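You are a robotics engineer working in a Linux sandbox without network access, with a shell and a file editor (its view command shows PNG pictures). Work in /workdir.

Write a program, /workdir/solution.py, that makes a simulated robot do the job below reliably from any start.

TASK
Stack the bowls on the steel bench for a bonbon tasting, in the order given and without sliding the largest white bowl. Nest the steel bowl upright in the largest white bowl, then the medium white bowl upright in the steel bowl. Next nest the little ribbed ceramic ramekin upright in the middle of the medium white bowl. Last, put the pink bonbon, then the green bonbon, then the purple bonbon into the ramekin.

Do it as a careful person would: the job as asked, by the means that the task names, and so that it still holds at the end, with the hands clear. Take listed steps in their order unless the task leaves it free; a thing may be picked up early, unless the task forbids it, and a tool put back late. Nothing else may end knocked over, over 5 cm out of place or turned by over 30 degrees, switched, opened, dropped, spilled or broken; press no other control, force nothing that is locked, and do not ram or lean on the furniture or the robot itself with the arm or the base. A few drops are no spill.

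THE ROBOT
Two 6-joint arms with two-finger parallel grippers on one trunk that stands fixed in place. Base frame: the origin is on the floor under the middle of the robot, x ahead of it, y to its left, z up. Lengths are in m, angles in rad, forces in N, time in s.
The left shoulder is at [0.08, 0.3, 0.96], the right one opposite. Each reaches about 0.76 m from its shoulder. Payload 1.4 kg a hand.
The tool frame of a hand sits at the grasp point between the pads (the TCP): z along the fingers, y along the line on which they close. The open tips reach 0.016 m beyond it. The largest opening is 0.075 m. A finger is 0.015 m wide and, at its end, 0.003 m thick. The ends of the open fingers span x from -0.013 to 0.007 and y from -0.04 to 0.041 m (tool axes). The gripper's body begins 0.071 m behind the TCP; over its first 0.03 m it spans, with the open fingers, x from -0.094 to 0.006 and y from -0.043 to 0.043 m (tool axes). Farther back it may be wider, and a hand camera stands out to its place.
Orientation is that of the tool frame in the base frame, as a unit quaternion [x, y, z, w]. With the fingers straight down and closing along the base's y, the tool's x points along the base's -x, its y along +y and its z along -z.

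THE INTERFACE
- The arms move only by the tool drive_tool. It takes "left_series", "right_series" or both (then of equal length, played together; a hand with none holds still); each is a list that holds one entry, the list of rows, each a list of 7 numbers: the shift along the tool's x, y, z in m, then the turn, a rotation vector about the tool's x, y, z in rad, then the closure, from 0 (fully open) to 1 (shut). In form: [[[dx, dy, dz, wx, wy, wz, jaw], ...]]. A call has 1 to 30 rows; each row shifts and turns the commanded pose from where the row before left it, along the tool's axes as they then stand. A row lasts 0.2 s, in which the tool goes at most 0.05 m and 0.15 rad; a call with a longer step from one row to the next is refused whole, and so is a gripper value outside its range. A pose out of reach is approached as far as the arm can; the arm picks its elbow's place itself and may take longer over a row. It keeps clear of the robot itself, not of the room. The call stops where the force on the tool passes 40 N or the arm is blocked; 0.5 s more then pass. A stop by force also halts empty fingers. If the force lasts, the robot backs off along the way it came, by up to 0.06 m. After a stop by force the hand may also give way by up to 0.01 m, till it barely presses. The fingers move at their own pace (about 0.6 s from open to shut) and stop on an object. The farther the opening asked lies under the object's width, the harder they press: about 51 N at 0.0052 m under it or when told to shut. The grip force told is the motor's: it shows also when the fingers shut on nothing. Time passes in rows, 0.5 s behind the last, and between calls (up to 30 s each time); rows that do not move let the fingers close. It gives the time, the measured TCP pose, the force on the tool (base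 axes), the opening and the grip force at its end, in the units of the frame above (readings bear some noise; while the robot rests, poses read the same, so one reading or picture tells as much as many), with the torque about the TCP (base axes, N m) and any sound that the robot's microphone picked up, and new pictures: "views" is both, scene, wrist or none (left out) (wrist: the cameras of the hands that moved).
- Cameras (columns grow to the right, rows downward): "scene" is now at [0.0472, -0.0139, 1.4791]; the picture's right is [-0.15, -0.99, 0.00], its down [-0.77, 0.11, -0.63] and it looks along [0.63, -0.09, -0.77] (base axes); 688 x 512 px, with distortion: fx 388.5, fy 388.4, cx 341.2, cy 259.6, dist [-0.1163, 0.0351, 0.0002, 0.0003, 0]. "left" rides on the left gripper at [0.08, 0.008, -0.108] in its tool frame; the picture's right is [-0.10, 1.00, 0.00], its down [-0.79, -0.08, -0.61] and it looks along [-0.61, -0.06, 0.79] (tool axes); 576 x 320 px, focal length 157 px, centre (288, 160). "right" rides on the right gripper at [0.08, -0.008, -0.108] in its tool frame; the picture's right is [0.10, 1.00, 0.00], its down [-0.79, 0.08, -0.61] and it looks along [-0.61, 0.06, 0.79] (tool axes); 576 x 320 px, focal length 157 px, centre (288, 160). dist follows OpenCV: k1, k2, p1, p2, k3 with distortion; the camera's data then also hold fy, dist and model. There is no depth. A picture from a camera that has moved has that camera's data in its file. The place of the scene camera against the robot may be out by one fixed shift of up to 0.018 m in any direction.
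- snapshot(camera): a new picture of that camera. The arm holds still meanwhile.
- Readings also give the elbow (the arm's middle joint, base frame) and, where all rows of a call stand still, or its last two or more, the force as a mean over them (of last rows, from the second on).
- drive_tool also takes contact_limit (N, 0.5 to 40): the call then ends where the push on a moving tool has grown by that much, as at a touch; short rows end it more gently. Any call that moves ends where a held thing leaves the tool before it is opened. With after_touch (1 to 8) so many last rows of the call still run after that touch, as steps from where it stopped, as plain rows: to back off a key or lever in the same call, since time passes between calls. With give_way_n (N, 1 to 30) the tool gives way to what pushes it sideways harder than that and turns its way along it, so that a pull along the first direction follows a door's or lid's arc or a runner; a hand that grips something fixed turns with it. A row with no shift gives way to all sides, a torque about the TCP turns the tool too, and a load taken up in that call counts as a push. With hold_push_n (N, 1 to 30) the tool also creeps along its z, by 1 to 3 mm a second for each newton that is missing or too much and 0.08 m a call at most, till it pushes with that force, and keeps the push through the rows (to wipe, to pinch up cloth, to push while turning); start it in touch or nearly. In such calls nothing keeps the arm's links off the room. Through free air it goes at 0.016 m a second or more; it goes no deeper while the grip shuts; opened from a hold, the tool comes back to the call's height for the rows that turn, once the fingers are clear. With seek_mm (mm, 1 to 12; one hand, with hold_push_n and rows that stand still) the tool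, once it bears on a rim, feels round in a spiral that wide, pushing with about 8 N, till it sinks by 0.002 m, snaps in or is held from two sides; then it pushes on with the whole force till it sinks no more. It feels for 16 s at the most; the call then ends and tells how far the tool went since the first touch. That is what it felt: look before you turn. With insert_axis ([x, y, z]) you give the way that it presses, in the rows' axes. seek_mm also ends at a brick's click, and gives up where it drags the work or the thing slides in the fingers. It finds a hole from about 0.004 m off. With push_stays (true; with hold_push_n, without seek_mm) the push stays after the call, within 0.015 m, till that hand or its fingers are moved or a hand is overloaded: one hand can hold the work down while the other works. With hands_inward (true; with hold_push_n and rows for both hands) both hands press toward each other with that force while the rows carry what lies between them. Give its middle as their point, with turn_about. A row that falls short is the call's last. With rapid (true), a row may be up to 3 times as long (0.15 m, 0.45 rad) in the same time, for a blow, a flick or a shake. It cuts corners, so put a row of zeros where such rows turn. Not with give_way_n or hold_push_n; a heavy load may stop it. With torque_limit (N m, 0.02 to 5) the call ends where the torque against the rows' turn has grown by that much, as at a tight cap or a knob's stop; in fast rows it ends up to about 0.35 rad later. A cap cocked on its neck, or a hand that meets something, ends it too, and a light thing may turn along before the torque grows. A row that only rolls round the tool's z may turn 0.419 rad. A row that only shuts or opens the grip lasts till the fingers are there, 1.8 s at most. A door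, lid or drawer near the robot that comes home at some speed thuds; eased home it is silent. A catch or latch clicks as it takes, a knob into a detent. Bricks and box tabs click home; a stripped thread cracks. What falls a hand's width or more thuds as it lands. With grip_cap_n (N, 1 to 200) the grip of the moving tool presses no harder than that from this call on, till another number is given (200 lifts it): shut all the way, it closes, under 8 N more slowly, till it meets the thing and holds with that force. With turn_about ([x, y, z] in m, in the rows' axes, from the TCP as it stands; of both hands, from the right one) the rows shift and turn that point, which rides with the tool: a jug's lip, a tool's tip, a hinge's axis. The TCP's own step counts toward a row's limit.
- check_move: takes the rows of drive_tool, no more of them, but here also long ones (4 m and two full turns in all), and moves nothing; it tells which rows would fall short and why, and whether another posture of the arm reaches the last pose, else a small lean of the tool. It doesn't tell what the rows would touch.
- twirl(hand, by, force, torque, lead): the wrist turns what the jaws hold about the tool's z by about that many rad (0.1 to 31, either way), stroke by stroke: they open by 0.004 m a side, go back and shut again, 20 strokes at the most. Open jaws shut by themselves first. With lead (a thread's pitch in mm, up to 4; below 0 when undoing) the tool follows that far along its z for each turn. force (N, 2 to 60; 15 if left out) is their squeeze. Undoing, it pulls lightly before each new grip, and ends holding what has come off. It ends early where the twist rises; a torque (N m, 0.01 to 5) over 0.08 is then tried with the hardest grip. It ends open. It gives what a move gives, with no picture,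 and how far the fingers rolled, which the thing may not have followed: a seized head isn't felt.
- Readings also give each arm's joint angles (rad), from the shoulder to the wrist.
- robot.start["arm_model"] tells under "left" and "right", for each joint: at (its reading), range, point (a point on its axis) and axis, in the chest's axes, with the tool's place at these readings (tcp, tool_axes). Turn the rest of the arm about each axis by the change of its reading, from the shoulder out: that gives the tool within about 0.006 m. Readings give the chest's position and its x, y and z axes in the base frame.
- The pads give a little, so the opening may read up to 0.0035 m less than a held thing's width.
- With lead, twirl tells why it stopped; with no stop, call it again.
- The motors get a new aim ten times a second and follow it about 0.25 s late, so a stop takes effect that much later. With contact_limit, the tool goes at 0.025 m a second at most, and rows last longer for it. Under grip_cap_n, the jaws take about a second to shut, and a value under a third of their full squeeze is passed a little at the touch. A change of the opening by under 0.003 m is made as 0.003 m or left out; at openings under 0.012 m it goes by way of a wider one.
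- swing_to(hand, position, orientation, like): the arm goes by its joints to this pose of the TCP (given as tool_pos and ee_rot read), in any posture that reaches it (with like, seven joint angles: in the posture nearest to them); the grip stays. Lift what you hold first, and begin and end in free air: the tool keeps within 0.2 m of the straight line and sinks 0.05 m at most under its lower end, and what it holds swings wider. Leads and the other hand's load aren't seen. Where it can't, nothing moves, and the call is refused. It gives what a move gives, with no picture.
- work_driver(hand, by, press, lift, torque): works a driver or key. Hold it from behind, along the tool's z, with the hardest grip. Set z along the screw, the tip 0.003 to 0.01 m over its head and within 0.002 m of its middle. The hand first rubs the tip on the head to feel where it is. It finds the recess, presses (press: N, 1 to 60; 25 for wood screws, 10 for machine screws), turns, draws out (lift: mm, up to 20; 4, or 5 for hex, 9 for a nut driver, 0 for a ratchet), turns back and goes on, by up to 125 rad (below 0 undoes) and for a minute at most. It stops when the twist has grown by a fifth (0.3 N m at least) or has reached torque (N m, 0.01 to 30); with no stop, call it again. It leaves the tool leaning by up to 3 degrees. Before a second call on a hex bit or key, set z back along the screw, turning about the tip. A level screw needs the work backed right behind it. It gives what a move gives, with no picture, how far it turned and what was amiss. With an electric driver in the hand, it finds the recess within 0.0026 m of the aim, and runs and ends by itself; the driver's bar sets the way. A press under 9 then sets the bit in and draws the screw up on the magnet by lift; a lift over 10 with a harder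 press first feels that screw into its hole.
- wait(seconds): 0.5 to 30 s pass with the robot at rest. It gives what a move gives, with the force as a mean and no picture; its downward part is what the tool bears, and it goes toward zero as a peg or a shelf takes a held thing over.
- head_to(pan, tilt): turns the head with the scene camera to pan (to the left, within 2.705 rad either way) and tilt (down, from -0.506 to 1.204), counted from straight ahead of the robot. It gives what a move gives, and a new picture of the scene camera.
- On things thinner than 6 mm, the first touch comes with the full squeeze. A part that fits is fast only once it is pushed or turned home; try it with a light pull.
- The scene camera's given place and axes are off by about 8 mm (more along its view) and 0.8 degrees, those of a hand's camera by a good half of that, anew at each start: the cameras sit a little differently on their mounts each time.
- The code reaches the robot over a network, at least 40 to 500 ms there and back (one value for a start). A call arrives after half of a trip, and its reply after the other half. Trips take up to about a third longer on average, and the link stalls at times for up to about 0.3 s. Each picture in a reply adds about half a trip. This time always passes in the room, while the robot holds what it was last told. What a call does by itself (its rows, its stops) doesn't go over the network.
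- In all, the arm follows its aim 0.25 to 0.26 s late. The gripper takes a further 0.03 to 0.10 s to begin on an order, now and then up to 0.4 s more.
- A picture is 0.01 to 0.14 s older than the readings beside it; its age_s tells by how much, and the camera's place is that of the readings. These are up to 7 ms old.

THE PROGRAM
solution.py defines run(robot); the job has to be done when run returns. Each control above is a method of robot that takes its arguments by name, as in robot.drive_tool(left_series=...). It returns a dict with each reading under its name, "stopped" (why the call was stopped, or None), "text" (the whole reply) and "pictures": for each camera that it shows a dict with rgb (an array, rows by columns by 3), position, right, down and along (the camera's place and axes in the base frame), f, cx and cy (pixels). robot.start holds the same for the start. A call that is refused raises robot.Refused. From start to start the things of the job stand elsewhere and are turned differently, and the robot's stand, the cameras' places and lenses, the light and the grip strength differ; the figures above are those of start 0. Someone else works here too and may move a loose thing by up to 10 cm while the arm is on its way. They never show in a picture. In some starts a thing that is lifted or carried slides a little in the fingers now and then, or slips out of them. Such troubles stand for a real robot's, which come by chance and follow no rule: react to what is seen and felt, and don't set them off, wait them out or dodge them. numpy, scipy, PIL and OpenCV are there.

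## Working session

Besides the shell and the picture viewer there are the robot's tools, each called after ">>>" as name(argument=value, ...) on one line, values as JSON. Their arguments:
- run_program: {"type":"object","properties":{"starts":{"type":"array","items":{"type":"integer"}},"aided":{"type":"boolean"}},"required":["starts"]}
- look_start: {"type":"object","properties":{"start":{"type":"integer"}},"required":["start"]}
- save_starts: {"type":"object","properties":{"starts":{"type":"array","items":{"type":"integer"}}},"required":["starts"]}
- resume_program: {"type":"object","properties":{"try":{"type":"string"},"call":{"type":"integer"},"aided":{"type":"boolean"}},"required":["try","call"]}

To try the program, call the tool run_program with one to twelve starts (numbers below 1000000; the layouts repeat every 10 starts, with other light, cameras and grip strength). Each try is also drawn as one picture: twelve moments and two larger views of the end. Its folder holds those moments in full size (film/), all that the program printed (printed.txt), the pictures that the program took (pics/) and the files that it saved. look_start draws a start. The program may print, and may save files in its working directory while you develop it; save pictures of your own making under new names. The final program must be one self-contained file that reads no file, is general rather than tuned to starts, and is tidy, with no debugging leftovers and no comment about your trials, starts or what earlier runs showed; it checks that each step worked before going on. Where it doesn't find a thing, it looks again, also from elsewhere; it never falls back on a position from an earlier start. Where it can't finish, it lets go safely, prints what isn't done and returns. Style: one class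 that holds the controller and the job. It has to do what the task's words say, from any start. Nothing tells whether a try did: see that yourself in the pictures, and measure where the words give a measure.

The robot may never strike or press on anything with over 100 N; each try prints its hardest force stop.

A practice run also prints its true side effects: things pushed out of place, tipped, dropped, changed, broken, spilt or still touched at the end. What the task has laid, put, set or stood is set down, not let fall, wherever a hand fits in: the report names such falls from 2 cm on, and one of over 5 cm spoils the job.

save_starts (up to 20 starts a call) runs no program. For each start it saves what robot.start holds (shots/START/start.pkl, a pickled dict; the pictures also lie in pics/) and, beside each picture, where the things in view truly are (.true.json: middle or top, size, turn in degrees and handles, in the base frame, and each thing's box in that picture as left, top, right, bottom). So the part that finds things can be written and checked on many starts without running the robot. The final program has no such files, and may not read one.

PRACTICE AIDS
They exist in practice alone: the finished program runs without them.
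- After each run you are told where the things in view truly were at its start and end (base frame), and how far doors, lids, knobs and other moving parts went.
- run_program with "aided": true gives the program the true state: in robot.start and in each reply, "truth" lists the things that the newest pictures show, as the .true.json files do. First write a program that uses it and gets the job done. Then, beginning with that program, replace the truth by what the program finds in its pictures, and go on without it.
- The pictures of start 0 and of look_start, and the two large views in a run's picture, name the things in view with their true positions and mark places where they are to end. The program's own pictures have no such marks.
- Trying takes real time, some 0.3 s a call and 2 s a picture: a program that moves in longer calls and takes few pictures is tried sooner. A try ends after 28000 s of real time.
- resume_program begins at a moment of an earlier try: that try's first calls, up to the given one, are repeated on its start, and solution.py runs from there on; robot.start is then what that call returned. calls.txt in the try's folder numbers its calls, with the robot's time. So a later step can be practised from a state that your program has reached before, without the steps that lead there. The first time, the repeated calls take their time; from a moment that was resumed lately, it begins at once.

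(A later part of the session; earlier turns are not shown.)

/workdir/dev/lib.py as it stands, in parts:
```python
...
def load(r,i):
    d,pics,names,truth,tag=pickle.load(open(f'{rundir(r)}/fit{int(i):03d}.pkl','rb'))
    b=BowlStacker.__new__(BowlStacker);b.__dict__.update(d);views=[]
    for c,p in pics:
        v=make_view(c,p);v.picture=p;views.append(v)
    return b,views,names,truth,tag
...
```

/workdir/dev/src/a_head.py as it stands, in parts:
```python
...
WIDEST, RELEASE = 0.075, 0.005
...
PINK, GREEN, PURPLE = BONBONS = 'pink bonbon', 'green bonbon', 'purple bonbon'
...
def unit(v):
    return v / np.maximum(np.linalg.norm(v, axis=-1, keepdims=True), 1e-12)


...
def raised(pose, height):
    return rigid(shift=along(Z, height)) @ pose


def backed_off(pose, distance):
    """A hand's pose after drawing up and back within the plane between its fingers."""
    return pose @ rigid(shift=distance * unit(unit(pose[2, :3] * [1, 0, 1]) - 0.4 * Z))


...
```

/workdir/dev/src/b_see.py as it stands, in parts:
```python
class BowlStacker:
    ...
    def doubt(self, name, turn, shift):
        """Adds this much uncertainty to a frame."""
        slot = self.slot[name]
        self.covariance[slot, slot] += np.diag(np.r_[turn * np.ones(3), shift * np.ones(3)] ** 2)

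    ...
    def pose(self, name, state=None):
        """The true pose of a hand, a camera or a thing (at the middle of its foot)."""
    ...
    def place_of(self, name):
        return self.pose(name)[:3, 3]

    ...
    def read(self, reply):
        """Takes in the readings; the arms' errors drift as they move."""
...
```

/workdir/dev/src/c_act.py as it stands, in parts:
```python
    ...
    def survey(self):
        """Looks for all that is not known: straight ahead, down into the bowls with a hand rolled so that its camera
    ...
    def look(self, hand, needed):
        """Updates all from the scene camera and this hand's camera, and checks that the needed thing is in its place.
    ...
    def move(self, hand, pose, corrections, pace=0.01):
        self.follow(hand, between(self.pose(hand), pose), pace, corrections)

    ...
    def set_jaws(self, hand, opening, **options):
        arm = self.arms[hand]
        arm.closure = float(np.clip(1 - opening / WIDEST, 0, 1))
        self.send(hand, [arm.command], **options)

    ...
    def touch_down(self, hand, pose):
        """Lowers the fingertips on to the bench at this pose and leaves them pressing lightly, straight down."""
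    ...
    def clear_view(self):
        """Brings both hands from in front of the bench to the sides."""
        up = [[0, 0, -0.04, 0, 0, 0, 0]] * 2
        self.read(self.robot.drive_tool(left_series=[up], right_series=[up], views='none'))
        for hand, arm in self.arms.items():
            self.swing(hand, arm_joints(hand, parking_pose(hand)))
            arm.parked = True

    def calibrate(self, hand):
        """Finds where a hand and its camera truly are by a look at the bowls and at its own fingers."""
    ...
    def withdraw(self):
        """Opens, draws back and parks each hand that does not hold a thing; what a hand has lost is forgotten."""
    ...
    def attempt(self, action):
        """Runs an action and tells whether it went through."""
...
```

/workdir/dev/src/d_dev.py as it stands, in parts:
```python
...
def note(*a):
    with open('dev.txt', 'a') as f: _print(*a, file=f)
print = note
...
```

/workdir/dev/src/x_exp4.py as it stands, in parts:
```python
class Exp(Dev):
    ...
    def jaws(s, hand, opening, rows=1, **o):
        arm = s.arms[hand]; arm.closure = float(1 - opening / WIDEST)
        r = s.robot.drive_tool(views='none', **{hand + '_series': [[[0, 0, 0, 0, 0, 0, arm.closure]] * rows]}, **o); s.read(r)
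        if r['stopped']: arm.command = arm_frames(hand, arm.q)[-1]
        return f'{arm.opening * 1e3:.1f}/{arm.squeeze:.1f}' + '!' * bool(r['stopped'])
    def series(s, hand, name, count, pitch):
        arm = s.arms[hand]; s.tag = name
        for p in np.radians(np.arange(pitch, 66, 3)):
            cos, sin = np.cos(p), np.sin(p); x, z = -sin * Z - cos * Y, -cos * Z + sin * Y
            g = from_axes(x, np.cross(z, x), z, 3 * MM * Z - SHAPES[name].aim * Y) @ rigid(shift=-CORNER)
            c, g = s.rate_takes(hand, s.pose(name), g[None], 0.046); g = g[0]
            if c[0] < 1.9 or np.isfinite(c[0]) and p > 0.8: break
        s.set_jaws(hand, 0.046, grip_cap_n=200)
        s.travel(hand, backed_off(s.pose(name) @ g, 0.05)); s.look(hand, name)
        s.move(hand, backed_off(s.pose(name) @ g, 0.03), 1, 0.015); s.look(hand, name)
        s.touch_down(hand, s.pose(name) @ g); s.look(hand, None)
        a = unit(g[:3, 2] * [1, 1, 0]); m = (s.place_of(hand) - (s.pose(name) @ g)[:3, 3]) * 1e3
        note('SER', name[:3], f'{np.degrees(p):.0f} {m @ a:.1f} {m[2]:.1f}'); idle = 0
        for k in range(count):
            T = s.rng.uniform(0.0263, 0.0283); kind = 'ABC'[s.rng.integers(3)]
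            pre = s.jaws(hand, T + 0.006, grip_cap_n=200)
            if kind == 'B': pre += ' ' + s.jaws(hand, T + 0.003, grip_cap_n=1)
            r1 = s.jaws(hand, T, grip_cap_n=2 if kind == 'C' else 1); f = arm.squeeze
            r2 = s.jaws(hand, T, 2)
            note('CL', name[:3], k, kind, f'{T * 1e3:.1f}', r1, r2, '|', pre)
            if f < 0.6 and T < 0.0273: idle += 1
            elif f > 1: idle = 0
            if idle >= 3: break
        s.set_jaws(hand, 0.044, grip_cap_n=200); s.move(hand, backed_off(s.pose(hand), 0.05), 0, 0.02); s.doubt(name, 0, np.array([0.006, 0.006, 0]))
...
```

>>> run_program(starts=[20,21,22,23,27,29], aided=true)

```text
start 20: the program ran to its end; ended at 479 s after 448 calls; force stops 0; side effects: none; picture: runs/027_start20/film.png
truly, at the start (base frame, m): mixing bowl middle [0.594, -0.348, 0.938], turned 139.0 degrees; mixing bowl middle [0.581, -0.038, 0.943], turned -171.0 degrees; weighing bowl middle [0.64, 0.16, 0.935], turned 0.0 degrees; ramekin middle [0.61, 0.351, 0.923], turned 132.0 degrees; heart bonbon middle [0.544, -0.197, 0.907], turned -180.0 degrees; pointed bonbon middle [0.531, 0.236, 0.912], turned -146.0 degrees; domed bonbon middle [0.517, 0.135, 0.909], turned -129.0 degrees; round bonbon middle [0.6, 0.48, 0.91], turned 0.0 degrees; domed bonbon middle [0.829, 0.385, 0.913], turned -100.0 degrees; open gift box middle [0.84, 0.23, 0.916], turned -90.0 degrees
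truly, at the end (base frame, m): mixing bowl middle [0.594, -0.348, 0.938], turned 139.0 degrees; mixing bowl middle [0.581, -0.038, 0.943], turned -171.0 degrees; weighing bowl middle [0.64, 0.16, 0.935], turned 0.0 degrees; ramekin middle [0.61, 0.351, 0.923], turned 132.0 degrees; heart bonbon middle [0.548, -0.199, 0.907], turned -175.0 degrees; pointed bonbon middle [0.525, 0.233, 0.912], turned -145.0 degrees; domed bonbon middle [0.508, 0.117, 0.909], turned -122.0 degrees; round bonbon middle [0.6, 0.48, 0.91], turned 0.0 degrees

start 21: the program ran to its end; ended at 386 s after 370 calls; force stops 0; side effects: bonbon pistachio broken; picture: runs/027_start21/film.png
truly, at the start (base frame, m): mixing bowl middle [0.711, -0.399, 0.938], turned -163.0 degrees; mixing bowl middle [0.69, -0.06, 0.943], turned 0.0 degrees; weighing bowl middle [0.746, 0.182, 0.935], turned 87.0 degrees; ramekin middle [0.657, 0.369, 0.923], turned -126.0 degrees; heart bonbon middle [0.59, -0.182, 0.907], turned 0.0 degrees; pointed bonbon middle [0.566, 0.141, 0.912], turned -48.0 degrees; domed bonbon middle [0.627, 0.132, 0.909], turned 29.0 degrees; round bonbon middle [0.65, 0.48, 0.91], turned 0.0 degrees
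truly, at the end (base frame, m): mixing bowl middle [0.711, -0.399, 0.938], turned -163.0 degrees; mixing bowl middle [0.69, -0.06, 0.943], turned 0.0 degrees; weighing bowl middle [0.746, 0.182, 0.935], turned 87.0 degrees; ramekin middle [0.657, 0.369, 0.923], turned -126.0 degrees; heart bonbon middle [0.596, -0.185, 0.907], turned 7.0 degrees; pointed bonbon middle [0.567, 0.14, 0.912], turned -50.0 degrees; domed bonbon middle [0.635, 0.128, 0.909], turned 18.0 degrees; round bonbon middle [0.65, 0.48, 0.91], turned 0.0 degrees

start 22: the program ran to its end; ended at 574 s after 460 calls; force stops 0; side effects: none; picture: runs/027_start22/film.png
truly, at the start (base frame, m): mixing bowl middle [0.687, -0.357, 0.938], turned 92.0 degrees; mixing bowl middle [0.64, -0.06, 0.943], turned 0.0 degrees; weighing bowl middle [0.685, 0.137, 0.935], turned -83.0 degrees; ramekin middle [0.565, 0.283, 0.923], turned 87.0 degrees; heart bonbon middle [0.515, -0.287, 0.907], turned -93.0 degrees; pointed bonbon middle [0.516, 0.179, 0.912], turned 179.0 degrees; domed bonbon middle [0.527, 0.072, 0.909], turned 162.0 degrees; round bonbon middle [0.6, 0.48, 0.91], turned 0.0 degrees; domed bonbon middle [0.829, 0.385, 0.913], turned -100.0 degrees; open gift box middle [0.84, 0.23, 0.916], turned -90.0 degrees
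truly, at the end (base frame, m): mixing bowl middle [0.687, -0.357, 0.938], turned 92.0 degrees; mixing bowl middle [0.64, -0.06, 0.943], turned 0.0 degrees; weighing bowl middle [0.685, 0.137, 0.935], turned -83.0 degrees; ramekin middle [0.565, 0.283, 0.923], turned 87.0 degrees; heart bonbon middle [0.522, -0.289, 0.907], turned -87.0 degrees; pointed bonbon middle [0.526, 0.165, 0.912], turned -163.0 degrees; domed bonbon middle [0.525, 0.055, 0.909], turned -176.0 degrees; round bonbon middle [0.6, 0.48, 0.91], turned 0.0 degrees

start 23: the program ran to its end; ended at 398 s after 373 calls; force stops 0; side effects: none; picture: runs/027_start23/film.png
truly, at the start (base frame, m): mixing bowl middle [0.675, -0.392, 0.938], turned 83.0 degrees; mixing bowl middle [0.584, -0.062, 0.943], turned 102.0 degrees; weighing bowl middle [0.64, 0.16, 0.935], turned 0.0 degrees; ramekin middle [0.587, 0.397, 0.923], turned -20.0 degrees; heart bonbon middle [0.601, -0.262, 0.907], turned 163.0 degrees; pointed bonbon middle [0.599, 0.286, 0.912], turned 10.0 degrees; domed bonbon middle [0.518, 0.139, 0.909], turned 81.0 degrees; round bonbon middle [0.6, 0.48, 0.91], turned 0.0 degrees; domed bonbon middle [0.829, 0.385, 0.913], turned -100.0 degrees; open gift box middle [0.84, 0.23, 0.916], turned -90.0 degrees
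truly, at the end (base frame, m): mixing bowl middle [0.675, -0.392, 0.938], turned 83.0 degrees; mixing bowl middle [0.584, -0.062, 0.943], turned 102.0 degrees; weighing bowl middle [0.64, 0.16, 0.935], turned 0.0 degrees; ramekin middle [0.587, 0.397, 0.923], turned -20.0 degrees; heart bonbon middle [0.602, -0.257, 0.907], turned -171.0 degrees; pointed bonbon middle [0.598, 0.276, 0.912], turned 8.0 degrees; domed bonbon middle [0.512, 0.141, 0.909], turned 72.0 degrees; open gift box middle [0.84, 0.23, 0.916], turned -90.0 degrees; bar mould middle [0.83, 0.0, 0.912], turned -90.0 degrees
 name == PURPLE else (38, 44)[i % 2])
    ~~~~~~~~^^^^^^^^^^^^^^^^^^^^^^^^^^^^^^^^^^^^^^^^^^^^^^^^^^^^^^^^^^^^^^^^^^^^^^^^
  File "solution.py", line 1490, in series
    note('SER', name[:3], f'{np.degrees(p):.0f}', out, '' if ok else 'FAIL')
                                                             ^^
UnboundLocalError: cannot access local variable 'ok' where it is not associated with a value

start 27: the program ran to its end; ended at 759 s after 572 calls; force stops 0; side effects: none; picture: runs/027_start27/film.png
truly, at the start (base frame, m): mixing bowl middle [0.707, -0.208, 0.938], turned -89.0 degrees; mixing bowl middle [0.69, -0.01, 0.943], turned 0.0 degrees; weighing bowl middle [0.722, 0.205, 0.935], turned -177.0 degrees; ramekin middle [0.74, 0.437, 0.923], turned -65.0 degrees; heart bonbon middle [0.575, -0.195, 0.907], turned 100.0 degrees; pointed bonbon middle [0.588, 0.367, 0.912], turned 32.0 degrees; domed bonbon middle [0.565, 0.123, 0.909], turned -16.0 degrees; round bonbon middle [0.65, 0.53, 0.91], turned 0.0 degrees
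truly, at the end (base frame, m): mixing bowl middle [0.707, -0.208, 0.938], turned -89.0 degrees; mixing bowl middle [0.69, -0.01, 0.943], turned 0.0 degrees; weighing bowl middle [0.722, 0.205, 0.935], turned -177.0 degrees; ramekin middle [0.74, 0.437, 0.923], turned -65.0 degrees; heart bonbon middle [0.574, -0.198, 0.907], turned 109.0 degrees; pointed bonbon middle [0.587, 0.354, 0.912], turned 31.0 degrees; domed bonbon middle [0.561, 0.12, 0.909], turned -24.0 degrees; round bonbon middle [0.65, 0.53, 0.91], turned 0.0 degrees

start 29: the program ran to its end; ended at 397 s after 309 calls; force stops 0; side effects: bonbon rose broken; picture: runs/027_start29/film.png
truly, at the start (base frame, m): mixing bowl middle [0.648, -0.429, 0.938], turned -72.0 degrees; mixing bowl middle [0.64, -0.11, 0.943], turned 0.0 degrees; weighing bowl middle [0.64, 0.11, 0.935], turned 0.0 degrees; ramekin middle [0.567, 0.324, 0.923], turned 75.0 degrees; heart bonbon middle [0.524, -0.238, 0.907], turned 177.0 degrees; pointed bonbon middle [0.634, 0.218, 0.912], turned -79.0 degrees; domed bonbon middle [0.517, 0.081, 0.909], turned -146.0 degrees; round bonbon middle [0.6, 0.43, 0.91], turned 0.0 degrees; domed bonbon middle [0.829, 0.335, 0.913], turned -100.0 degrees; domed bonbon middle [0.828, 0.397, 0.913], turned -105.0 degrees
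truly, at the end (base frame, m): mixing bowl middle [0.648, -0.429, 0.938], turned -72.0 degrees; mixing bowl middle [0.64, -0.11, 0.943], turned 0.0 degrees; weighing bowl middle [0.641, 0.107, 0.935], turned 0.0 degrees; ramekin middle [0.567, 0.324, 0.923], turned 75.0 degrees; heart bonbon middle [0.515, -0.234, 0.908], turned 180.0 degrees; pointed bonbon middle [0.646, 0.212, 0.912], turned -70.0 degrees; domed bonbon middle [0.513, 0.075, 0.909], turned -129.0 degrees; round bonbon middle [0.6, 0.43, 0.91], turned 0.0 degrees
```

```bash
cd /workdir/runs; for d in 027_start*; do echo $d; grep -E "^SER|^ERR" $d/dev.txt | cut -c5-700; done
```

```text
027_start20
pin 38  [-2,-6] |a 28.5>28.8/0.2 27.2>26.8/0.0 25.9>25.6/0.0 24.6>24.4/0.0 FAIL
pin 44  [-1,-4] |a 28.5>27.6/0.1 27.2>27.6/0.1 25.9>25.6/0.1 24.6>24.2/0.1 FAIL
gre 38  [-1,1] |a 28.4>27.4/6.4 |a 28.7>28.6/1.8 28.1>28.2/3.5 [-1,1] |a 28.3>28.6/2.3 |b 28.4>28.8/0.9 27.3>27.6/0.1 26.0>25.6/0.8 24.8>24.6/4.6 [-1,2] |a 28.4>27.8/1.3 27.5>28.0/1.3 26.5>26.8/4.7 |b 28.7>28.8/0.1 27.4>27.6/0.8 26.2>26.2/3.3! [0,2] |b 28.4>27.6/1.7 27.7>27.8/1.2 26.7>27.2/2.1 26.2>26.8/3.6 |b 28.4>28.4/0.0 27.1>27.2/0.1 25.8>25.8/3.5 [1,2] |b 28.2>27.6/0.1 26.9>26.6/0.1 25.6>25.6/1.2 24.7>25.0/3.0 |a 28.8>28.8/0.1 27.5>27.6/0.2 26.2>26.4/0.1 24.9>24.8/0.2 FAIL
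gre 44  [1,2] |b 28.5>28.0/1.7 27.7>28.0/0.8 26.6>26.8/4.3 |a 28.7>28.4/0.1 27.4>27.6/0.8 26.3>27.0/2.8 [0,0] |b 28.6>28.8/3.1 |a 28.3>29.0/2.3 [-1,0] |a 28.4>28.2/1.7 27.7>26.8/2.3 |a 28.5>28.8/0.3 27.2>27.2/1.8 26.5>26.8/3.5 [1,1] |a 28.6>27.2/2.1 28.0>27.6/1.0 27.0>26.4/3.0 |b 28.7>28.4/0.3 27.4>27.4/0.6 26.1>26.4/0.9 25.0>25.8/2.0 FAIL
pur 26  [3,1] |a 28.4>27.6/1.7 27.7>27.6/1.9 27.1>26.4/4.5 |a 28.5>27.6/1.2 27.6>27.2/2.3 [-1,2] |a 28.3>28.2/0.7 27.1>27.6/2.1 26.6>27.0/3.2 |a 28.7>29.0/0.0 27.4>26.8/4.1 [0,2] |b 28.6>27.8/0.8 27.5>28.0/1.2 26.5>27.2/2.7 |a 28.3>28.0/0.2 27.0>27.2/1.6 26.3>26.2/4.5! [-0,2] |a 28.6>28.4/0.8 27.4>26.8/3.3 |b 28.7>28.8/0.0 27.4>27.6/10.9 [0,1] |a 28.6>27.6/1.8 28.0>27.8/1.5 27.1>27.2/2.2! 26.6>26.8/3.4 |b 28.4>28.8/0.0 27.1>26.4/3.9 
pur 32  [-0,1] |b 28.7>29.4/0.0 27.4>27.8/2.3 |a 28.3>28.6/0.1 27.0>27.2/3.0 [0,1] |a 28.7>28.2/1.7 28.0>28.2/0.6 26.7>27.6/2.1 26.2>27.0/2.9 |b 28.7>29.0/0.0 27.4>26.8/4.1 [-0,1] |a 28.2>27.4/2.7 |a 28.2>28.4/0.1 26.9>27.6/1.9 26.3>27.2/2.7 [-1,0] |b 28.6>28.2/1.1 27.6>27.6/2.1 27.0>27.6/1.3 26.1>27.0/2.7 |b 28.5>28.0/0.8 27.4>27.4/1.8 26.7>26.4/5.3 [-1,-0] |b 28.2>28.4/0.7 27.0>27.6/2.2 26.5>26.8/2.7 |a 28.3>28.4/0.1 27.0>27.2/0.1 25.7>25.2/1.1 24.7>23.4/0.7 FAIL
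027_start21
pin 38  [-0,-1] |b 28.2>28.1/1.6 27.5>27.3/1.9 26.8>27.0/3.1 |a 28.4>27.3/2.0 27.8>27.5/1.3 26.9>27.0/3.0 [0,1] |a 28.4>27.5/1.1 27.4>27.8/0.7 26.2>27.0/1.8 25.5>26.1/5.7 |a 28.5>28.4/0.2 27.2>27.5/0.7 26.0>27.0/2.5 [0,0] |a 28.4>27.0/3.7 |a 28.5>28.7/0.2 27.2>27.3/2.4 [-0,-0] |b 28.8>29.3/0.1 27.5>27.5/1.6 26.7>27.0/1.7 26.0>27.0/3.0 |b 28.4>28.1/0.8 27.2>27.5/1.2 26.3>27.0/2.9 [0,-1] |a 28.3>27.3/1.3 27.4>27.5/0.9 26.3>27.0/1.7 25.6>26.7/3.0 |b 28.3>28.7/0.0 27.0>27.0/2.1 26.4>26.7/3.3 
pin 44  [-0,-1] |a 28.5>28.7/0.0 27.2>27.3/1.4 26.4>26.7/2.8 |a 28.8>28.7/0.0 27.5>27.8/0.9 26.4>27.3/2.4 [2,-1] |b 28.7>29.3/0.1 27.4>27.5/1.2 26.5>27.0/2.0 25.9>26.1/5.8 |b 28.3>28.1/0.0 27.0>27.3/1.1 26.0>26.7/2.6 [0,0] |a 28.2>27.0/1.9 27.6>27.3/0.1 26.3>26.7/2.8 |b 28.7>28.7/0.5 27.4>27.8/0.0 26.1>26.4/3.0 [1,1] |a 28.3>27.8/0.6 27.0>26.4/4.2 |b 28.6>27.5/1.4 27.7>27.8/0.3 26.4>27.0/1.9 25.8>26.7/2.6 [1,0] |b 28.6>27.3/1.5 27.7>28.4/0.5 26.5>26.7/3.1 |a 28.6>28.7/0.1 27.3>27.0/1.4 26.4>26.7/3.5 
gre 38  [-2,-0] |a 28.6>29.3/1.2 27.7>27.5/2.6 |a 28.7>28.4/0.2 27.4>27.8/2.0 26.8>26.7/4.7 [-0,-0] |a 28.4>28.7/0.2 27.1>26.7/5.4 |a 28.5>28.7/0.0 27.2>28.1/1.7 26.5>27.5/2.7 [-0,-1] |a 28.3>27.8/1.6 27.5>28.1/1.4 26.6>26.4/0.0! 25.3>24.6/0.4 FAIL
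gre 44  [-1,1] |b 28.3>27.5/0.0 27.0>26.4/0.0 25.7>25.5/0.1 FAIL
pur 32  [0,-1] |a 28.7>29.0/1.4 27.9>27.0/1.5 27.1>26.1/0.6 25.8>25.5/1.5 25.0>24.9/1.6 FAIL
pur 32  [1,-1] |a 28.2>29.0/1.3 27.3>27.5/0.1 26.0>25.5/0.0 24.7>23.8/2.3 |a 28.4>29.0/0.1 27.1>25.8/0.0 25.8>24.9/0.1 24.5>24.1/1.5 FAIL
027_start22
pin 38  [-0,3] |b 28.3>27.4/5.3 |a 28.7>28.7/1.5 27.8>28.4/2.6 [-1,2] |a 28.4>28.4/2.8 |b 28.4>28.7/1.7 27.6>28.1/3.0 [-1,1] |a 28.6>27.4/4.4 |b 28.2>28.7/1.2 27.3>27.4/3.8 [-0,2] |b 28.3>27.7/2.0 27.7>27.4/2.8 |b 28.7>27.7/1.7 27.9>28.1/1.2 27.0>26.7/4.6! [-1,1] |b 28.7>27.7/3.0 |b 28.4>28.4/1.2 27.5>27.7/1.6 26.7>27.4/2.5 
pin 44  [0,2] |b 28.6>27.1/1.5 27.7>28.1/0.0 26.4>27.1/1.5 25.6>26.4/3.7 |a 28.8>28.4/0.1 27.5>27.7/0.2 26.2>27.1/2.2 25.7>26.7/2.9 [1,2] |a 28.8>29.7/0.1 27.5>27.7/0.3 26.2>26.4/3.6 |a 28.5>28.4/0.1 27.2>27.4/0.8 26.0>27.1/2.2 25.5>26.4/3.8 [-0,2] |a 28.4>27.1/1.8 27.8>27.4/1.6 27.0>26.7/2.5 |a 28.7>28.7/0.0 27.4>27.7/0.1 26.1>26.4/3.6 [0,2] |a 28.4>27.1/2.2 27.9>28.1/0.1 26.6>27.1/1.2 25.7>26.7/2.6 |b 28.2>28.7/0.1 26.9>27.1/1.8! 26.2>26.1/5.5 [-1,2] |b 28.4>28.4/0.4 27.1>26.1/6.4 |a 28.8>28.1/0.0 27.5>28.1/0.1 26.2>26.7/3.7 
gre 38  [-0,-3] |a 28.7>27.4/1.4 27.8>27.7/1.0 26.7>27.1/3.4 |b 28.4>28.1/0.1 27.1>27.1/1.8 26.4>26.4/2.4 [-1,-2] |a 28.5>28.4/0.3 27.2>27.4/0.4 25.9>26.7/1.7 25.2>23.1/2.3! |a 28.3>28.4/0.1 27.0>27.1/0.0 25.7>24.4/0.7 FAIL
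gre 44  [1,-2] |a 28.7>29.4/0.3 27.4>27.7/1.4! 26.6>27.1/1.7 25.8>26.4/2.2 25.3>24.8/2.3 |a 28.5>28.1/0.1 27.2>25.7/0.3 25.9>25.1/1.0 24.9>25.1/0.0 FAIL
pur 26  [2,-0] |a 28.4>29.4/0.9 27.3>27.1/2.3 |b 28.3>28.4/0.8 27.2>27.7/1.9 26.5>26.4/4.1! [1,0] |b 28.5>27.4/4.7 |a 28.7>29.0/0.2 27.4>27.4/2.0 26.8>27.1/3.7 [1,0] |b 28.6>29.0/0.0 27.3>27.7/2.0 26.7>27.4/2.9 |a 28.6>28.4/0.9 27.5>27.1/2.9 [0,0] |a 28.2>28.1/0.5 26.9>27.1/3.4 |a 28.3>28.4/0.8 27.1>27.7/1.6 26.4>27.1/2.7 [-0,0] |b 28.4>27.4/0.9 27.3>26.7/1.5 26.5>26.1/1.0 25.5>24.4/1.3 24.6>24.1/2.7 |b 28.4>28.1/0.1 27.1>27.1/0.0 25.8>25.7/0.0 FAIL
pur 32  [1,-3] |b 28.2>28.1/1.2 27.3>27.7/1.9 26.6>27.1/3.6 |a 28.6>28.7/0.2 27.3>26.1/5.7 [-0,-2] |b 28.3>28.1/1.0 27.2>27.4/1.9 26.6>27.1/3.3 |b 28.4>28.1/1.1 27.4>27.4/1.4! 26.6>27.1/2.3 [-1,-1] |a 28.6>27.4/2.1 28.1>28.4/0.6 26.8>27.1/2.5 |a 28.3>28.1/0.2 27.0>27.4/1.7 26.3>26.4/0.5 25.0>25.7/1.6 FAIL
027_start23
pin 38  [-1,-2] |a 28.8>27.6/6.1 |a 28.5>28.8/1.9 27.9>28.4/2.2 27.4>28.0/3.1 [-1,-2] |a 28.8>28.0/1.4 27.9>28.0/1.2 27.0>27.6/3.1 |a 28.6>28.4/0.3 27.3>28.0/2.6 [-1,-2] |b 28.3>27.2/5.3 |b 28.4>28.0/1.2 27.5>27.6/3.0 [0,-2] |a 28.6>28.0/0.7 27.4>27.2/1.8 26.7>27.2/3.6 |b 28.7>29.2/0.1 27.4>26.8/2.8 [0,-2] |b 28.6>29.2/0.2 27.3>27.6/1.9 26.6>27.2/2.2 26.1>26.8/4.0 |a 28.8>28.8/0.1 27.5>26.4/6.7 
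pin 44  [-0,-0] |b 28.4>28.0/0.2 27.1>27.2/2.2 26.6>26.8/3.8 |b 28.6>28.8/0.3 27.3>27.6/1.1 26.3>27.2/3.6 [-2,-0] |b 28.6>27.2/1.1 27.6>26.8/3.0 |a 28.2>27.2/1.0 27.2>26.8/2.9 [-0,-2] |b 28.2>28.8/0.0 26.9>27.2/2.6 |a 28.4>28.0/0.3 27.1>27.2/1.5 26.3>26.8/2.5 [-0,-2] |b 28.3>28.0/0.2 27.0>26.4/2.5 |b 28.7>28.4/0.1 27.4>27.6/0.1 26.1>26.0/2.7 [1,-3] |b 28.5>28.0/0.1 27.2>27.2/0.8 26.1>26.8/2.3 |a 28.5>28.8/0.1 27.2>24.8/1.7 26.5>27.2/0.1 25.2>25.2/0.9 FAIL
gre 38  [-1,-2] |a 28.2>29.2/0.3 26.9>26.4/2.5 |b 28.5>28.8/0.3 27.2>27.2/2.0 26.6>26.8/3.1 [-1,-3] |a 28.8>27.2/1.8 28.1>28.4/0.1 26.8>26.8/2.4 |a 28.2>28.0/0.5 27.0>27.2/1.7 26.2>26.4/3.0 [0,-3] |b 28.4>27.2/2.2 27.9>28.0/0.1 26.6>25.2/5.1 |a 28.4>27.2/0.1 27.1>26.4/1.9 26.5>26.4/1.8 25.8>26.0/2.6 [0,-3] |a 28.6>28.0/0.1 27.3>27.2/0.0 26.0>26.4/0.5 24.8>25.6/2.1 FAIL
gre 44  [-0,-3] |b 28.2>26.8/0.4 26.9>26.8/0.0 25.6>26.0/0.9 24.5>25.2/2.4 |a 28.3>28.4/0.0 27.0>27.2/0.0 25.7>25.6/1.1 24.7>25.2/2.4 [-0,-3] |a 28.8>27.2/0.1 27.5>27.2/0.1 26.2>26.0/0.5 24.9>25.2/0.8 FAIL
pur 26  [-0,2] |a 28.4>33.6/1.2 28.4>27.2/0.6 27.2>26.0/0.1 25.9>26.4/0.0 24.6>23.6/1.7 FAIL
027_start27
pin 38  [0,3] |b 28.6>28.8/0.1 27.3>27.3/1.7 26.5>26.7/3.3 |b 28.5>27.9/0.1 27.2>27.0/2.1 26.6>27.3/1.6 25.9>25.7/11.3 [0,3] |b 28.6>27.6/0.6 27.4>27.6/0.7 26.2>27.0/2.6 |a 28.6>28.8/0.0 27.3>27.3/2.1 26.7>27.3/1.8 26.1>27.0/3.0 [0,4] |a 28.3>27.9/0.1 27.0>27.3/1.6 26.3>26.7/3.0 |a 28.2>28.5/0.1 26.9>27.0/2.3! [-1,4] |b 28.5>27.9/0.2 27.2>27.3/1.8 26.6>26.0/5.3 |a 28.4>27.9/0.0 27.1>27.3/1.6 26.3>26.7/3.1 [-1,4] |b 28.6>27.3/1.6 27.8>27.9/0.0 26.5>26.7/3.6 |a 28.4>27.6/0.0 27.1>26.4/4.5 
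pin 44  [1,1] |b 28.4>27.6/0.5 27.1>27.0/2.8 |b 28.6>28.8/0.0 27.3>27.6/0.7 26.1>26.4/5.0 [-1,2] |b 28.7>27.3/0.4 27.4>27.3/0.9 26.3>26.7/2.2 25.8>26.4/4.6 |b 28.4>28.2/0.1 27.1>27.3/1.8 26.5>26.7/3.4 [0,2] |b 28.3>27.0/2.1 27.8>27.9/0.1 26.5>26.7/3.0 |b 28.7>28.5/0.1 27.4>27.6/0.5 26.1>26.4/5.0 [-0,4] |a 28.5>28.5/0.1 27.2>27.6/1.0 26.2>26.7/2.8 |b 28.3>27.9/0.3 27.0>27.3/1.4 26.2>26.7/3.8 [1,2] |a 28.8>27.6/0.2 27.5>27.9/0.1 26.2>26.4/3.8 |b 28.2>28.5/0.1 26.9>25.4/10.3! 
gre 38  [-2,-1] |b 28.6>27.9/3.1 |b 28.7>29.1/0.0 27.4>27.6/2.7 [-1,-1] |b 28.7>28.2/3.1 |b 28.7>28.8/2.5 [-1,-1] |b 28.3>27.9/5.3 |b 28.2>28.5/2.6 [-1,-0] |a 28.7>28.2/2.7 |b 28.7>29.1/0.1 27.4>27.6/2.8 [-0,-0] |a 28.4>27.0/3.2 |a 28.6>28.2/0.7 27.4>27.6/2.5 
gre 44  [-0,-1] |b 28.5>28.2/0.7 27.3>27.6/2.3 |a 28.3>28.5/0.4 27.0>26.7/4.7 [-0,-1] |b 28.8>29.1/0.7 27.6>27.0/8.0 |b 28.4>28.5/0.4 27.1>27.9/1.7 26.3>27.3/2.7 [-1,-1] |a 28.4>27.9/1.5 27.6>28.2/1.0 26.5>27.0/3.7 |a 28.5>28.8/0.1 27.2>27.3/2.7 [-1,1] |a 28.5>27.3/3.2 |a 28.6>28.5/0.8 27.5>27.9/2.4 [-0,-1] |b 28.7>28.2/0.7 27.5>27.6/2.4 |b 28.6>28.8/0.2 27.3>28.2/1.1 26.3>27.0/4.3 
pur 26  [-1,3] |a 28.4>27.6/3.5 |b 28.7>28.5/0.3 27.4>27.9/1.9 26.8>27.6/3.2 [-1,3] |b 28.5>27.9/2.0 27.9>28.2/1.3 27.0>27.9/2.3 |b 28.3>26.7/4.9 [0,3] |a 28.8>28.2/1.5 28.0>28.2/1.0 26.9>27.6/2.5 |a 28.6>28.8/0.0 27.3>27.3/3.5 [-0,3] |a 28.7>28.5/0.0 27.4>27.9/2.8 |a 28.7>29.1/0.5 27.4>27.6/2.0 26.8>26.7/0.1 25.5>25.7/0.2 FAIL
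pur 32  [-1,0] |a 28.7>27.3/2.4 |a 28.2>28.5/0.5 26.9>26.4/5.1 [-0,-0] |b 28.5>27.9/1.9 27.9>28.2/1.3 27.0>27.0/4.5 |a 28.2>28.2/1.5 27.4>27.0/4.1 [-1,-0] |a 28.6>28.2/1.1 27.6>27.6/2.3 |b 28.5>28.5/0.4 27.2>27.9/1.8 26.5>27.3/3.4 [-0,-1] |a 28.4>28.5/0.1 27.1>27.9/1.3 26.2>27.0/5.5 |a 28.7>28.2/1.1 27.7>26.0/8.7! [-0,-1] |a 28.3>27.6/2.1 27.8>27.9/1.2! 26.8>27.3/2.3 |a 28.6>27.6/1.9 28.0>27.0/3.0 
027_start29
pin 38  [0,2] |a 28.3>29.3/0.7 27.1>27.0/0.0! 25.8>26.0/0.1 24.5>25.0/0.0 FAIL
pin 44  [1,1] |a 28.3>28.0/0.1 27.0>27.0/0.0 25.7>26.2/1.4 24.9>25.7/1.7 FAIL
gre 47  [1,1] |a 28.8>27.8/4.3 |b 28.3>27.0/5.6 [1,2] |a 28.7>27.8/3.2 |a 28.2>27.2/7.1 [-0,-1] |b 28.2>28.0/4.2! |a 28.7>29.5/0.5 27.4>27.2/4.4 [-0,-1] |a 28.4>28.5/2.2 27.9>28.3/3.4 |b 28.3>28.5/1.8 27.6>28.3/3.1 [1,-3] |a 28.7>28.5/1.2 27.8>27.5/0.1 26.5>25.7/2.0 25.9>26.2/1.8 25.2>25.5/1.7 FAIL
gre 47  [1,-0] |b 28.7>30.0/1.7 28.0>28.3/1.7 27.3>26.7/2.2 26.8>27.2/2.1 26.2>25.5/0.7 25.1>24.8/2.5 |a 28.7>27.8/0.0 27.4>26.7/0.0 26.1>25.7/0.0 24.8>24.3/1.5 FAIL
pur 26  [-1,1] |b 28.3>27.0/3.7 |a 28.4>27.5/3.2 [-1,2] |b 28.7>28.0/2.7 |b 28.4>27.5/3.4 [-1,1] |a 28.5>28.0/1.9 27.9>28.3/1.4 27.0>27.8/2.5 |b 28.6>28.8/0.7 27.4>27.5/2.8 [1,1] |a 28.6>34.0/2.1 28.6>28.0/2.7 |b 28.6>29.0/0.2 27.3>27.0/4.9 [1,2] |a 28.2>28.3/1.7! 27.5>27.0/4.8 |b 28.6>28.5/1.4 27.8>27.2/4.5 
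pur 32  [0,-1] |a 28.4>28.0/1.2 27.4>27.5/2.0 26.8>26.5/4.9 |a 28.7>28.5/0.4 27.4>27.0/2.4 [-1,-1] |a 28.3>27.5/1.7 27.6>27.5/0.9 26.5>26.0/2.3 |a 28.3>28.0/0.0 27.0>27.0/0.1 25.7>25.5/2.1 25.2>24.5/1.2 FAIL
```

```bash
cd /workdir/dev; cat > ov.py <<'E'
import glob,pickle,numpy as np,sys
rows=[]
for d in sorted(glob.glob(f'/workdir/runs/{int(sys.argv[1]):03d}_start*')):
    L=pickle.load(open(d+'/log.pkl','rb'));J=[]
    for i,(n,k,r) in enumerate(L):
        if n=='drive_tool' and i>1:
            h='left' if 'left_series' in k else 'right';s=k[h+'_series'][0]
            J.append((i,len(s),(1-s[-1][6])*75,r[h+'_opening']*1e3,r[h+'_gripper_force'],r['time'],r[h+'_tool_pos'][2]*1e3,r[h+'_ft_force'][2]))
    for a,b,c in zip(J,J[1:],J[2:]):
        if b[1]==1==c[1] and c[2]<29.5 and b[2]>c[2]+2:
            rows.append((a[2]>40,round(b[2]-c[2]),b[3]-b[2],b[4],c[3]-c[4]/3.3-c[2],c[4],c[5]-b[5],c[6]-b[6],int(d[-2:])))
R=np.array(rows,float);np.set_printoptions(precision=1,suppress=True,linewidth=200)
bins=np.arange(-4.25,2.3,.5)
print('bins',(bins[1:]-.25))
for first in 1,0:
    for up in np.unique(R[:,1]):
        m=(R[:,0]==first)&(R[:,1]==up)
        print('first',first,'up',up,m.sum(),'over',np.histogram(R[m,4],bins)[0],'pre',np.histogram(R[m,2],bins)[0])
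for first in 1,0:
  for lo,hi in(-9,-1.4),(-1.4,-.6),(-.6,9):
    m=(R[:,0]==first)&(R[:,4]>lo)&(R[:,4]<=hi)
    dur=R[m,6]-np.array([np.median(R[(R[:,8]==s)&(R[:,1]==u),6]) for s,u in R[m][:,[8,1]]])
    print(first,lo,hi,m.sum(),'pre',R[m,2].mean().round(2),'preF',R[m,3].mean().round(2),'F',R[m,5].mean().round(1),'dur',np.percentile(dur,[10,50,90]),'dz',R[m,7].mean().round(2))
m=(R[:,0]==0)
for lo,hi in(0,.4),(.4,1.5),(1.5,30): 
    k=m&(R[:,5]>=lo)&(R[:,5]<hi);print('F',lo,hi,np.histogram(R[k,4],bins)[0])
E
python ov.py 27
```

```text
bins [-4.  -3.5 -3.  -2.5 -2.  -1.5 -1.  -0.5  0.   0.5  1.   1.5  2. ]
first 1 up 6.0 68 over [ 0  0  2  4 10  9 12 14  8  3  4  0  0] pre [ 0  0  0  0  2 13 12 16 12  7  2  1  0]
first 1 up 9.0 51 over [ 0  0  0  4  6 10  9 11  4  7  0  0  0] pre [ 0  0  0  0  5  9  9 13  9  5  1  0  0]
first 0 up 6.0 281 over [  0   0   5   0  10  26  39  78 102  20   0   0   0] pre [  0   0   0   0   0   0   0  84 125  72   0   0   0]
first 0 up 9.0 208 over [ 0  1  6  0  8 13 21 63 80 15  0  0  0] pre [ 0  0  0  0  0  0  0 66 96 46  0  0  0]
1 -9 -1.4 39 pre -0.97 preF 0.32 F 2.8 dur [-0.2  0.   0.3] dz 0.02
1 -1.4 -0.6 38 pre -0.4 preF 0.18 F 1.3 dur [-0.1  0.   0.1] dz -0.02
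1 -0.6 9 42 pre -0.24 preF 0.28 F 0.6 dur [-0.2  0.   0.1] dz -0.01
0 -9 -1.4 56 pre -0.13 preF 0.06 F 4.4 dur [-0.1  0.   0.2] dz 0.04
0 -1.4 -0.6 117 pre -0.2 preF 0.07 F 2.4 dur [-0.2  0.   0.1] dz 0.0
0 -0.6 9 316 pre 0.04 preF 0.06 F 1.2 dur [-0.2  0.   0.1] dz -0.01
F 0 0.4 [ 0  0  0  0  0  2  5 31 60 23  0  0  0]
F 0.4 1.5 [ 0  0  0  0  0  7  8 25 51  6  0  0  0]
F 1.5 30 [ 0  1 11  0 18 30 47 85 71  6  0  0  0]
```

```bash
cd /workdir/dev; cat > carry.py <<'E'
import glob,pickle,numpy as np,sys
for d in sorted(glob.glob(f'/workdir/runs/{int(sys.argv[1]):03d}_start*')):
    L=pickle.load(open(d+'/log.pkl','rb'));cur=None;out=[]
    for i,(n,k,r) in enumerate(L):
        if n=='drive_tool' and i>1:
            h='left' if 'left_series' in k else 'right';s=k[h+'_series'][0];T=round((1-s[-1][6])*75,1)
            if (h,T)!=cur:
                if cur and len(out)>4 and 15<cur[1]<31.5: print(d[-7:],i0,cur[1],' '.join(out))
                cur=(h,T);out=[];i0=i
            x=f"{r[h+'_opening']*1e3:.1f}/{r[h+'_gripper_force']}"+'!'*bool(r['stopped'])
            if len(out)<5 or len(out)%1==0: out.append(x)
E
python carry.py 23 | awk '{s=$1" "$2" "$3":"; for(i=4;i<=NF;i++) if(i<7||i%3==0||i==NF||$i~/!/) s=s" "$i; print s}'
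```

```text
_start0 150 26.0: 27.0/5.0 27.0/5.0 27.0/5.2 27.0/4.9 27.0/5.1 27.0/5.2 27.0/4.7 27.0/5.5 27.0/5.4
_start0 202 28.0: 28.8/2.7 28.8/2.4 28.8/3.3 28.8/2.7 28.8/2.7 28.8/2.3 28.8/2.9
_start0 263 27.0: 27.0/4.1 27.0/4.0! 27.0/3.8 27.0/3.6 27.0/3.8 27.0/3.4 27.0/3.9 27.0/3.8
_start0 372 28.0: 27.9/3.5 27.9/3.5 27.9/4.0 27.9/3.2 27.9/2.9 27.9/2.6 27.9/3.2 27.6/2.4
_start1 164 28.0: 27.4/3.0 27.4/3.4 27.4/3.2 27.4/2.7 27.4/2.5 27.4/3.2 27.4/2.6 27.4/2.8
_start1 216 28.0: 27.6/4.0 27.6/4.4 27.6/3.9 27.6/4.5 27.6/4.3 27.6/4.4 27.6/4.9
_start1 266 27.0: 27.4/2.7 27.4/2.9 27.4/2.0 27.4/2.7 27.4/3.0 27.4/2.8 27.4/3.0
_start1 359 26.0: 26.5/3.2 26.5/3.2 26.5/3.5 26.5/3.6 26.5/3.1 26.5/2.9 26.5/4.0
_start1 447 27.0: 27.8/2.4 27.8/2.0 27.8/2.5 27.8/2.8 27.8/2.8 27.8/2.6 27.8/2.6 27.8/2.8
_start2 164 27.0: 27.3/3.8 27.3/3.3 27.3/3.6 27.3/3.6 27.3/3.5 27.3/2.9 27.3/3.3
_start2 214 27.0: 27.4/2.4 27.4/1.8 27.4/2.0 27.4/1.3 27.4/1.9 27.4/1.7
_start2 261 28.0: 26.3/3.9 26.3/3.7 26.3/3.6 26.3/4.1 26.3/4.4 26.3/4.3 26.3/4.2 26.3/3.6
_start3 204 22.0: 22.5/5.2 22.5/4.9 22.5/5.5 22.5/6.4 22.5/5.0 22.5/4.8 22.5/5.1 22.5/5.3
_start3 255 28.0: 28.5/2.4 28.5/2.8 28.5/2.9 28.5/2.8 28.5/2.3 28.5/2.6 28.5/2.7
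_start3 308 26.0: 25.5/3.2 25.5/3.7 25.5/3.8 25.5/3.3 25.5/3.4 25.5/3.5 25.5/3.2
_start4 249 28.0: 28.9/2.3 28.5/2.5 28.5/2.5 28.5/1.9 28.5/1.5 28.5/2.2 28.5/1.9
_start4 296 27.0: 26.3/2.8 26.3/2.3 26.3/2.7 26.3/2.3 26.3/3.3 26.3/1.9 26.3/1.5
_start4 345 27.0: 27.4/2.3 27.4/2.5 27.4/1.8 27.4/2.0 27.4/2.1 27.4/1.4 27.4/2.3
_start5 186 27.0: 27.0/4.8 27.2/4.9 27.2/5.8! 27.2/5.3 27.2/5.5 27.0/5.2 27.0/5.2 27.0/5.1
_start6 180 29.0: 28.4/2.6 28.4/2.5 28.4/2.4 28.4/2.8 28.4/2.9 28.2/1.8 28.0/1.0 28.0/0.7
_start7 173 27.0: 26.9/5.4 26.9/5.1 26.9/5.1 26.9/5.4 26.9/5.3 26.9/5.3 26.9/5.5 26.9/4.6
_start7 226 27.0: 26.9/4.1 26.9/3.6 26.9/3.8 26.9/4.1 26.9/4.0 26.9/3.7 26.9/4.2
_start7 272 29.0: 28.3/2.6 28.3/1.9 28.3/2.8 28.3/1.7 28.3/2.2 28.3/2.1 28.3/2.0 28.3/2.0
_start8 166 27.0: 26.6/3.5 26.6/3.6 26.6/3.7 26.6/3.5 26.6/3.8 26.4/2.8 26.4/3.2 26.4/2.4
_start8 217 27.0: 27.6/2.8 27.6/2.2 27.6/2.7 27.6/2.1 27.6/2.8 27.6/2.3 27.6/2.0
_start8 269 27.0: 27.2/2.6 27.2/2.4 27.2/3.0 27.0/1.9! 27.0/2.2 27.0/2.5 27.0/1.8
_start8 322 26.0: 25.8/2.4 25.8/2.4 25.8/2.3 25.8/2.3 25.8/1.7 25.8/1.9 25.8/2.3 25.8/1.7
_start9 191 27.0: 27.1/4.9 27.1/4.9 27.1/5.0 27.1/5.5 27.1/5.3 26.8/4.1! 26.8/4.0 26.8/4.1 26.8/3.8 26.8/3.8 26.8/3.3
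_start9 257 29.0: 28.2/2.6 28.2/2.8 28.2/2.7 28.1/2.3 28.1/2.0 28.1/2.4
_start9 304 28.0: 27.6/2.4 27.6/1.9 27.6/1.8 27.4/2.5 27.4/2.6 27.4/2.5 27.4/2.3 27.4/2.2
_start9 356 27.0: 26.6/4.8 26.6/4.9 26.6/5.3 26.6/4.9 26.6/5.1 26.6/4.7 26.6/4.5 26.6/4.0
```

```bash
cd /workdir/dev; python - <<'E'
s=open('src/x_exp4.py').read()
i=s.index("        s.touch_down(hand, s.pose(name) @ g); s.look(hand, None)")
s=s[:i]+'''        s.touch_down(hand, s.pose(name) @ g); s.move(hand, raised(s.pose(hand), 0.003), 1); s.look(hand, None)
        a = unit(g[:3, 2] * [1, 1, 0]); m = (s.place_of(hand) - (s.pose(name) @ g)[:3, 3]) * 1e3
        note('SER', name[:3], f'{np.degrees(p):.0f} {m @ a:.1f} {m[2]:.1f}')
        for k in range(count):
            if s.W < 0.019: break
            kind = MODES[s.rng.integers(len(MODES))]; T = s.W - s.rng.uniform(0.0006, 0.002); cap = 200 if kind[0] == 'U' else float(kind[1:].strip('q'))
            s.jaws(hand, T + 0.006); t0 = s.robot.last['time']
            asks = {'U1': [T, T + .002], 'U2': [T, T, T + .002], 'C2q': [T, T, T, T + .002]}.get(kind)
            if asks:
                rows = [[0, 0, 0.0001 * (-1) ** i * (i < len(asks) // 2 * 2), 0, 0, 0, float(1 - o / WIDEST)] for i, o in enumerate(asks)]
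                r = s.robot.drive_tool(views='none', grip_cap_n=cap, **{hand + '_series': [rows]}); s.read(r); arm.closure = rows[-1][-1]
                r1 = f'{arm.opening * 1e3:.1f}/{arm.squeeze:.1f}' + '!' * bool(r['stopped'])
            else: r1 = s.jaws(hand, T, grip_cap_n=cap)
            dt = s.robot.last['time'] - t0
            s.read(s.robot.wait(seconds=0.5))
            note('CL', name[:3], k, kind, f'{T * 1e3:.1f}', r1, f'{arm.opening * 1e3:.1f}/{arm.squeeze:.1f}', f'{s.W * 1e3:.1f} {dt:.1f}')
            if arm.squeeze > 0.7: s.W += 0.5 * (arm.opening + min(arm.squeeze, 5) / 3500 - s.W)
            else: s.W = min(s.W, (s.W + arm.opening) / 2) - 0.0002
        s.jaws(hand, 0.044); s.move(hand, backed_off(s.pose(hand), 0.05), 0, 0.02); s.doubt(name, 0, np.array([0.006, 0.006, 0]))
    def work(s):
        s.rng = np.random.default_rng(int(s.robot.start['pictures']['scene']['rgb'].sum()))
        s.clear_view(); s.survey(); s.W = 0.029
        hand, name = 'right', PINK
        for i in range(4):
            try:
                if not s.arms[hand].calibrated: s.calibrate(hand)
                s.only = True
                if name not in s.frames: s.withdraw(); s.survey()
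                if name not in s.frames or s.place_of(name)[0] < 0.505: continue
                s.series(hand, name, 45, 41); s.W = max(s.W, 0.025)
            except (RuntimeError, s.robot.Refused) as e:
                note('ERR', e); s.attempt(lambda: s.set_jaws(hand, 0.044)); s.attempt(s.withdraw)
        s.withdraw()
MODES = 'U0', 'U1', 'U2', 'C2q', 'C1', 'C2', 'C4', 'C7.5'
Dev = Exp
'''
open('src/x_exp6.py','w').write(s)
E
cat src/a_head.py src/b_see.py src/c_act.py src/d_dev.py src/x_exp6.py > ../solution.py; python -m py_compile ../solution.py
```

```text
(no output)
```

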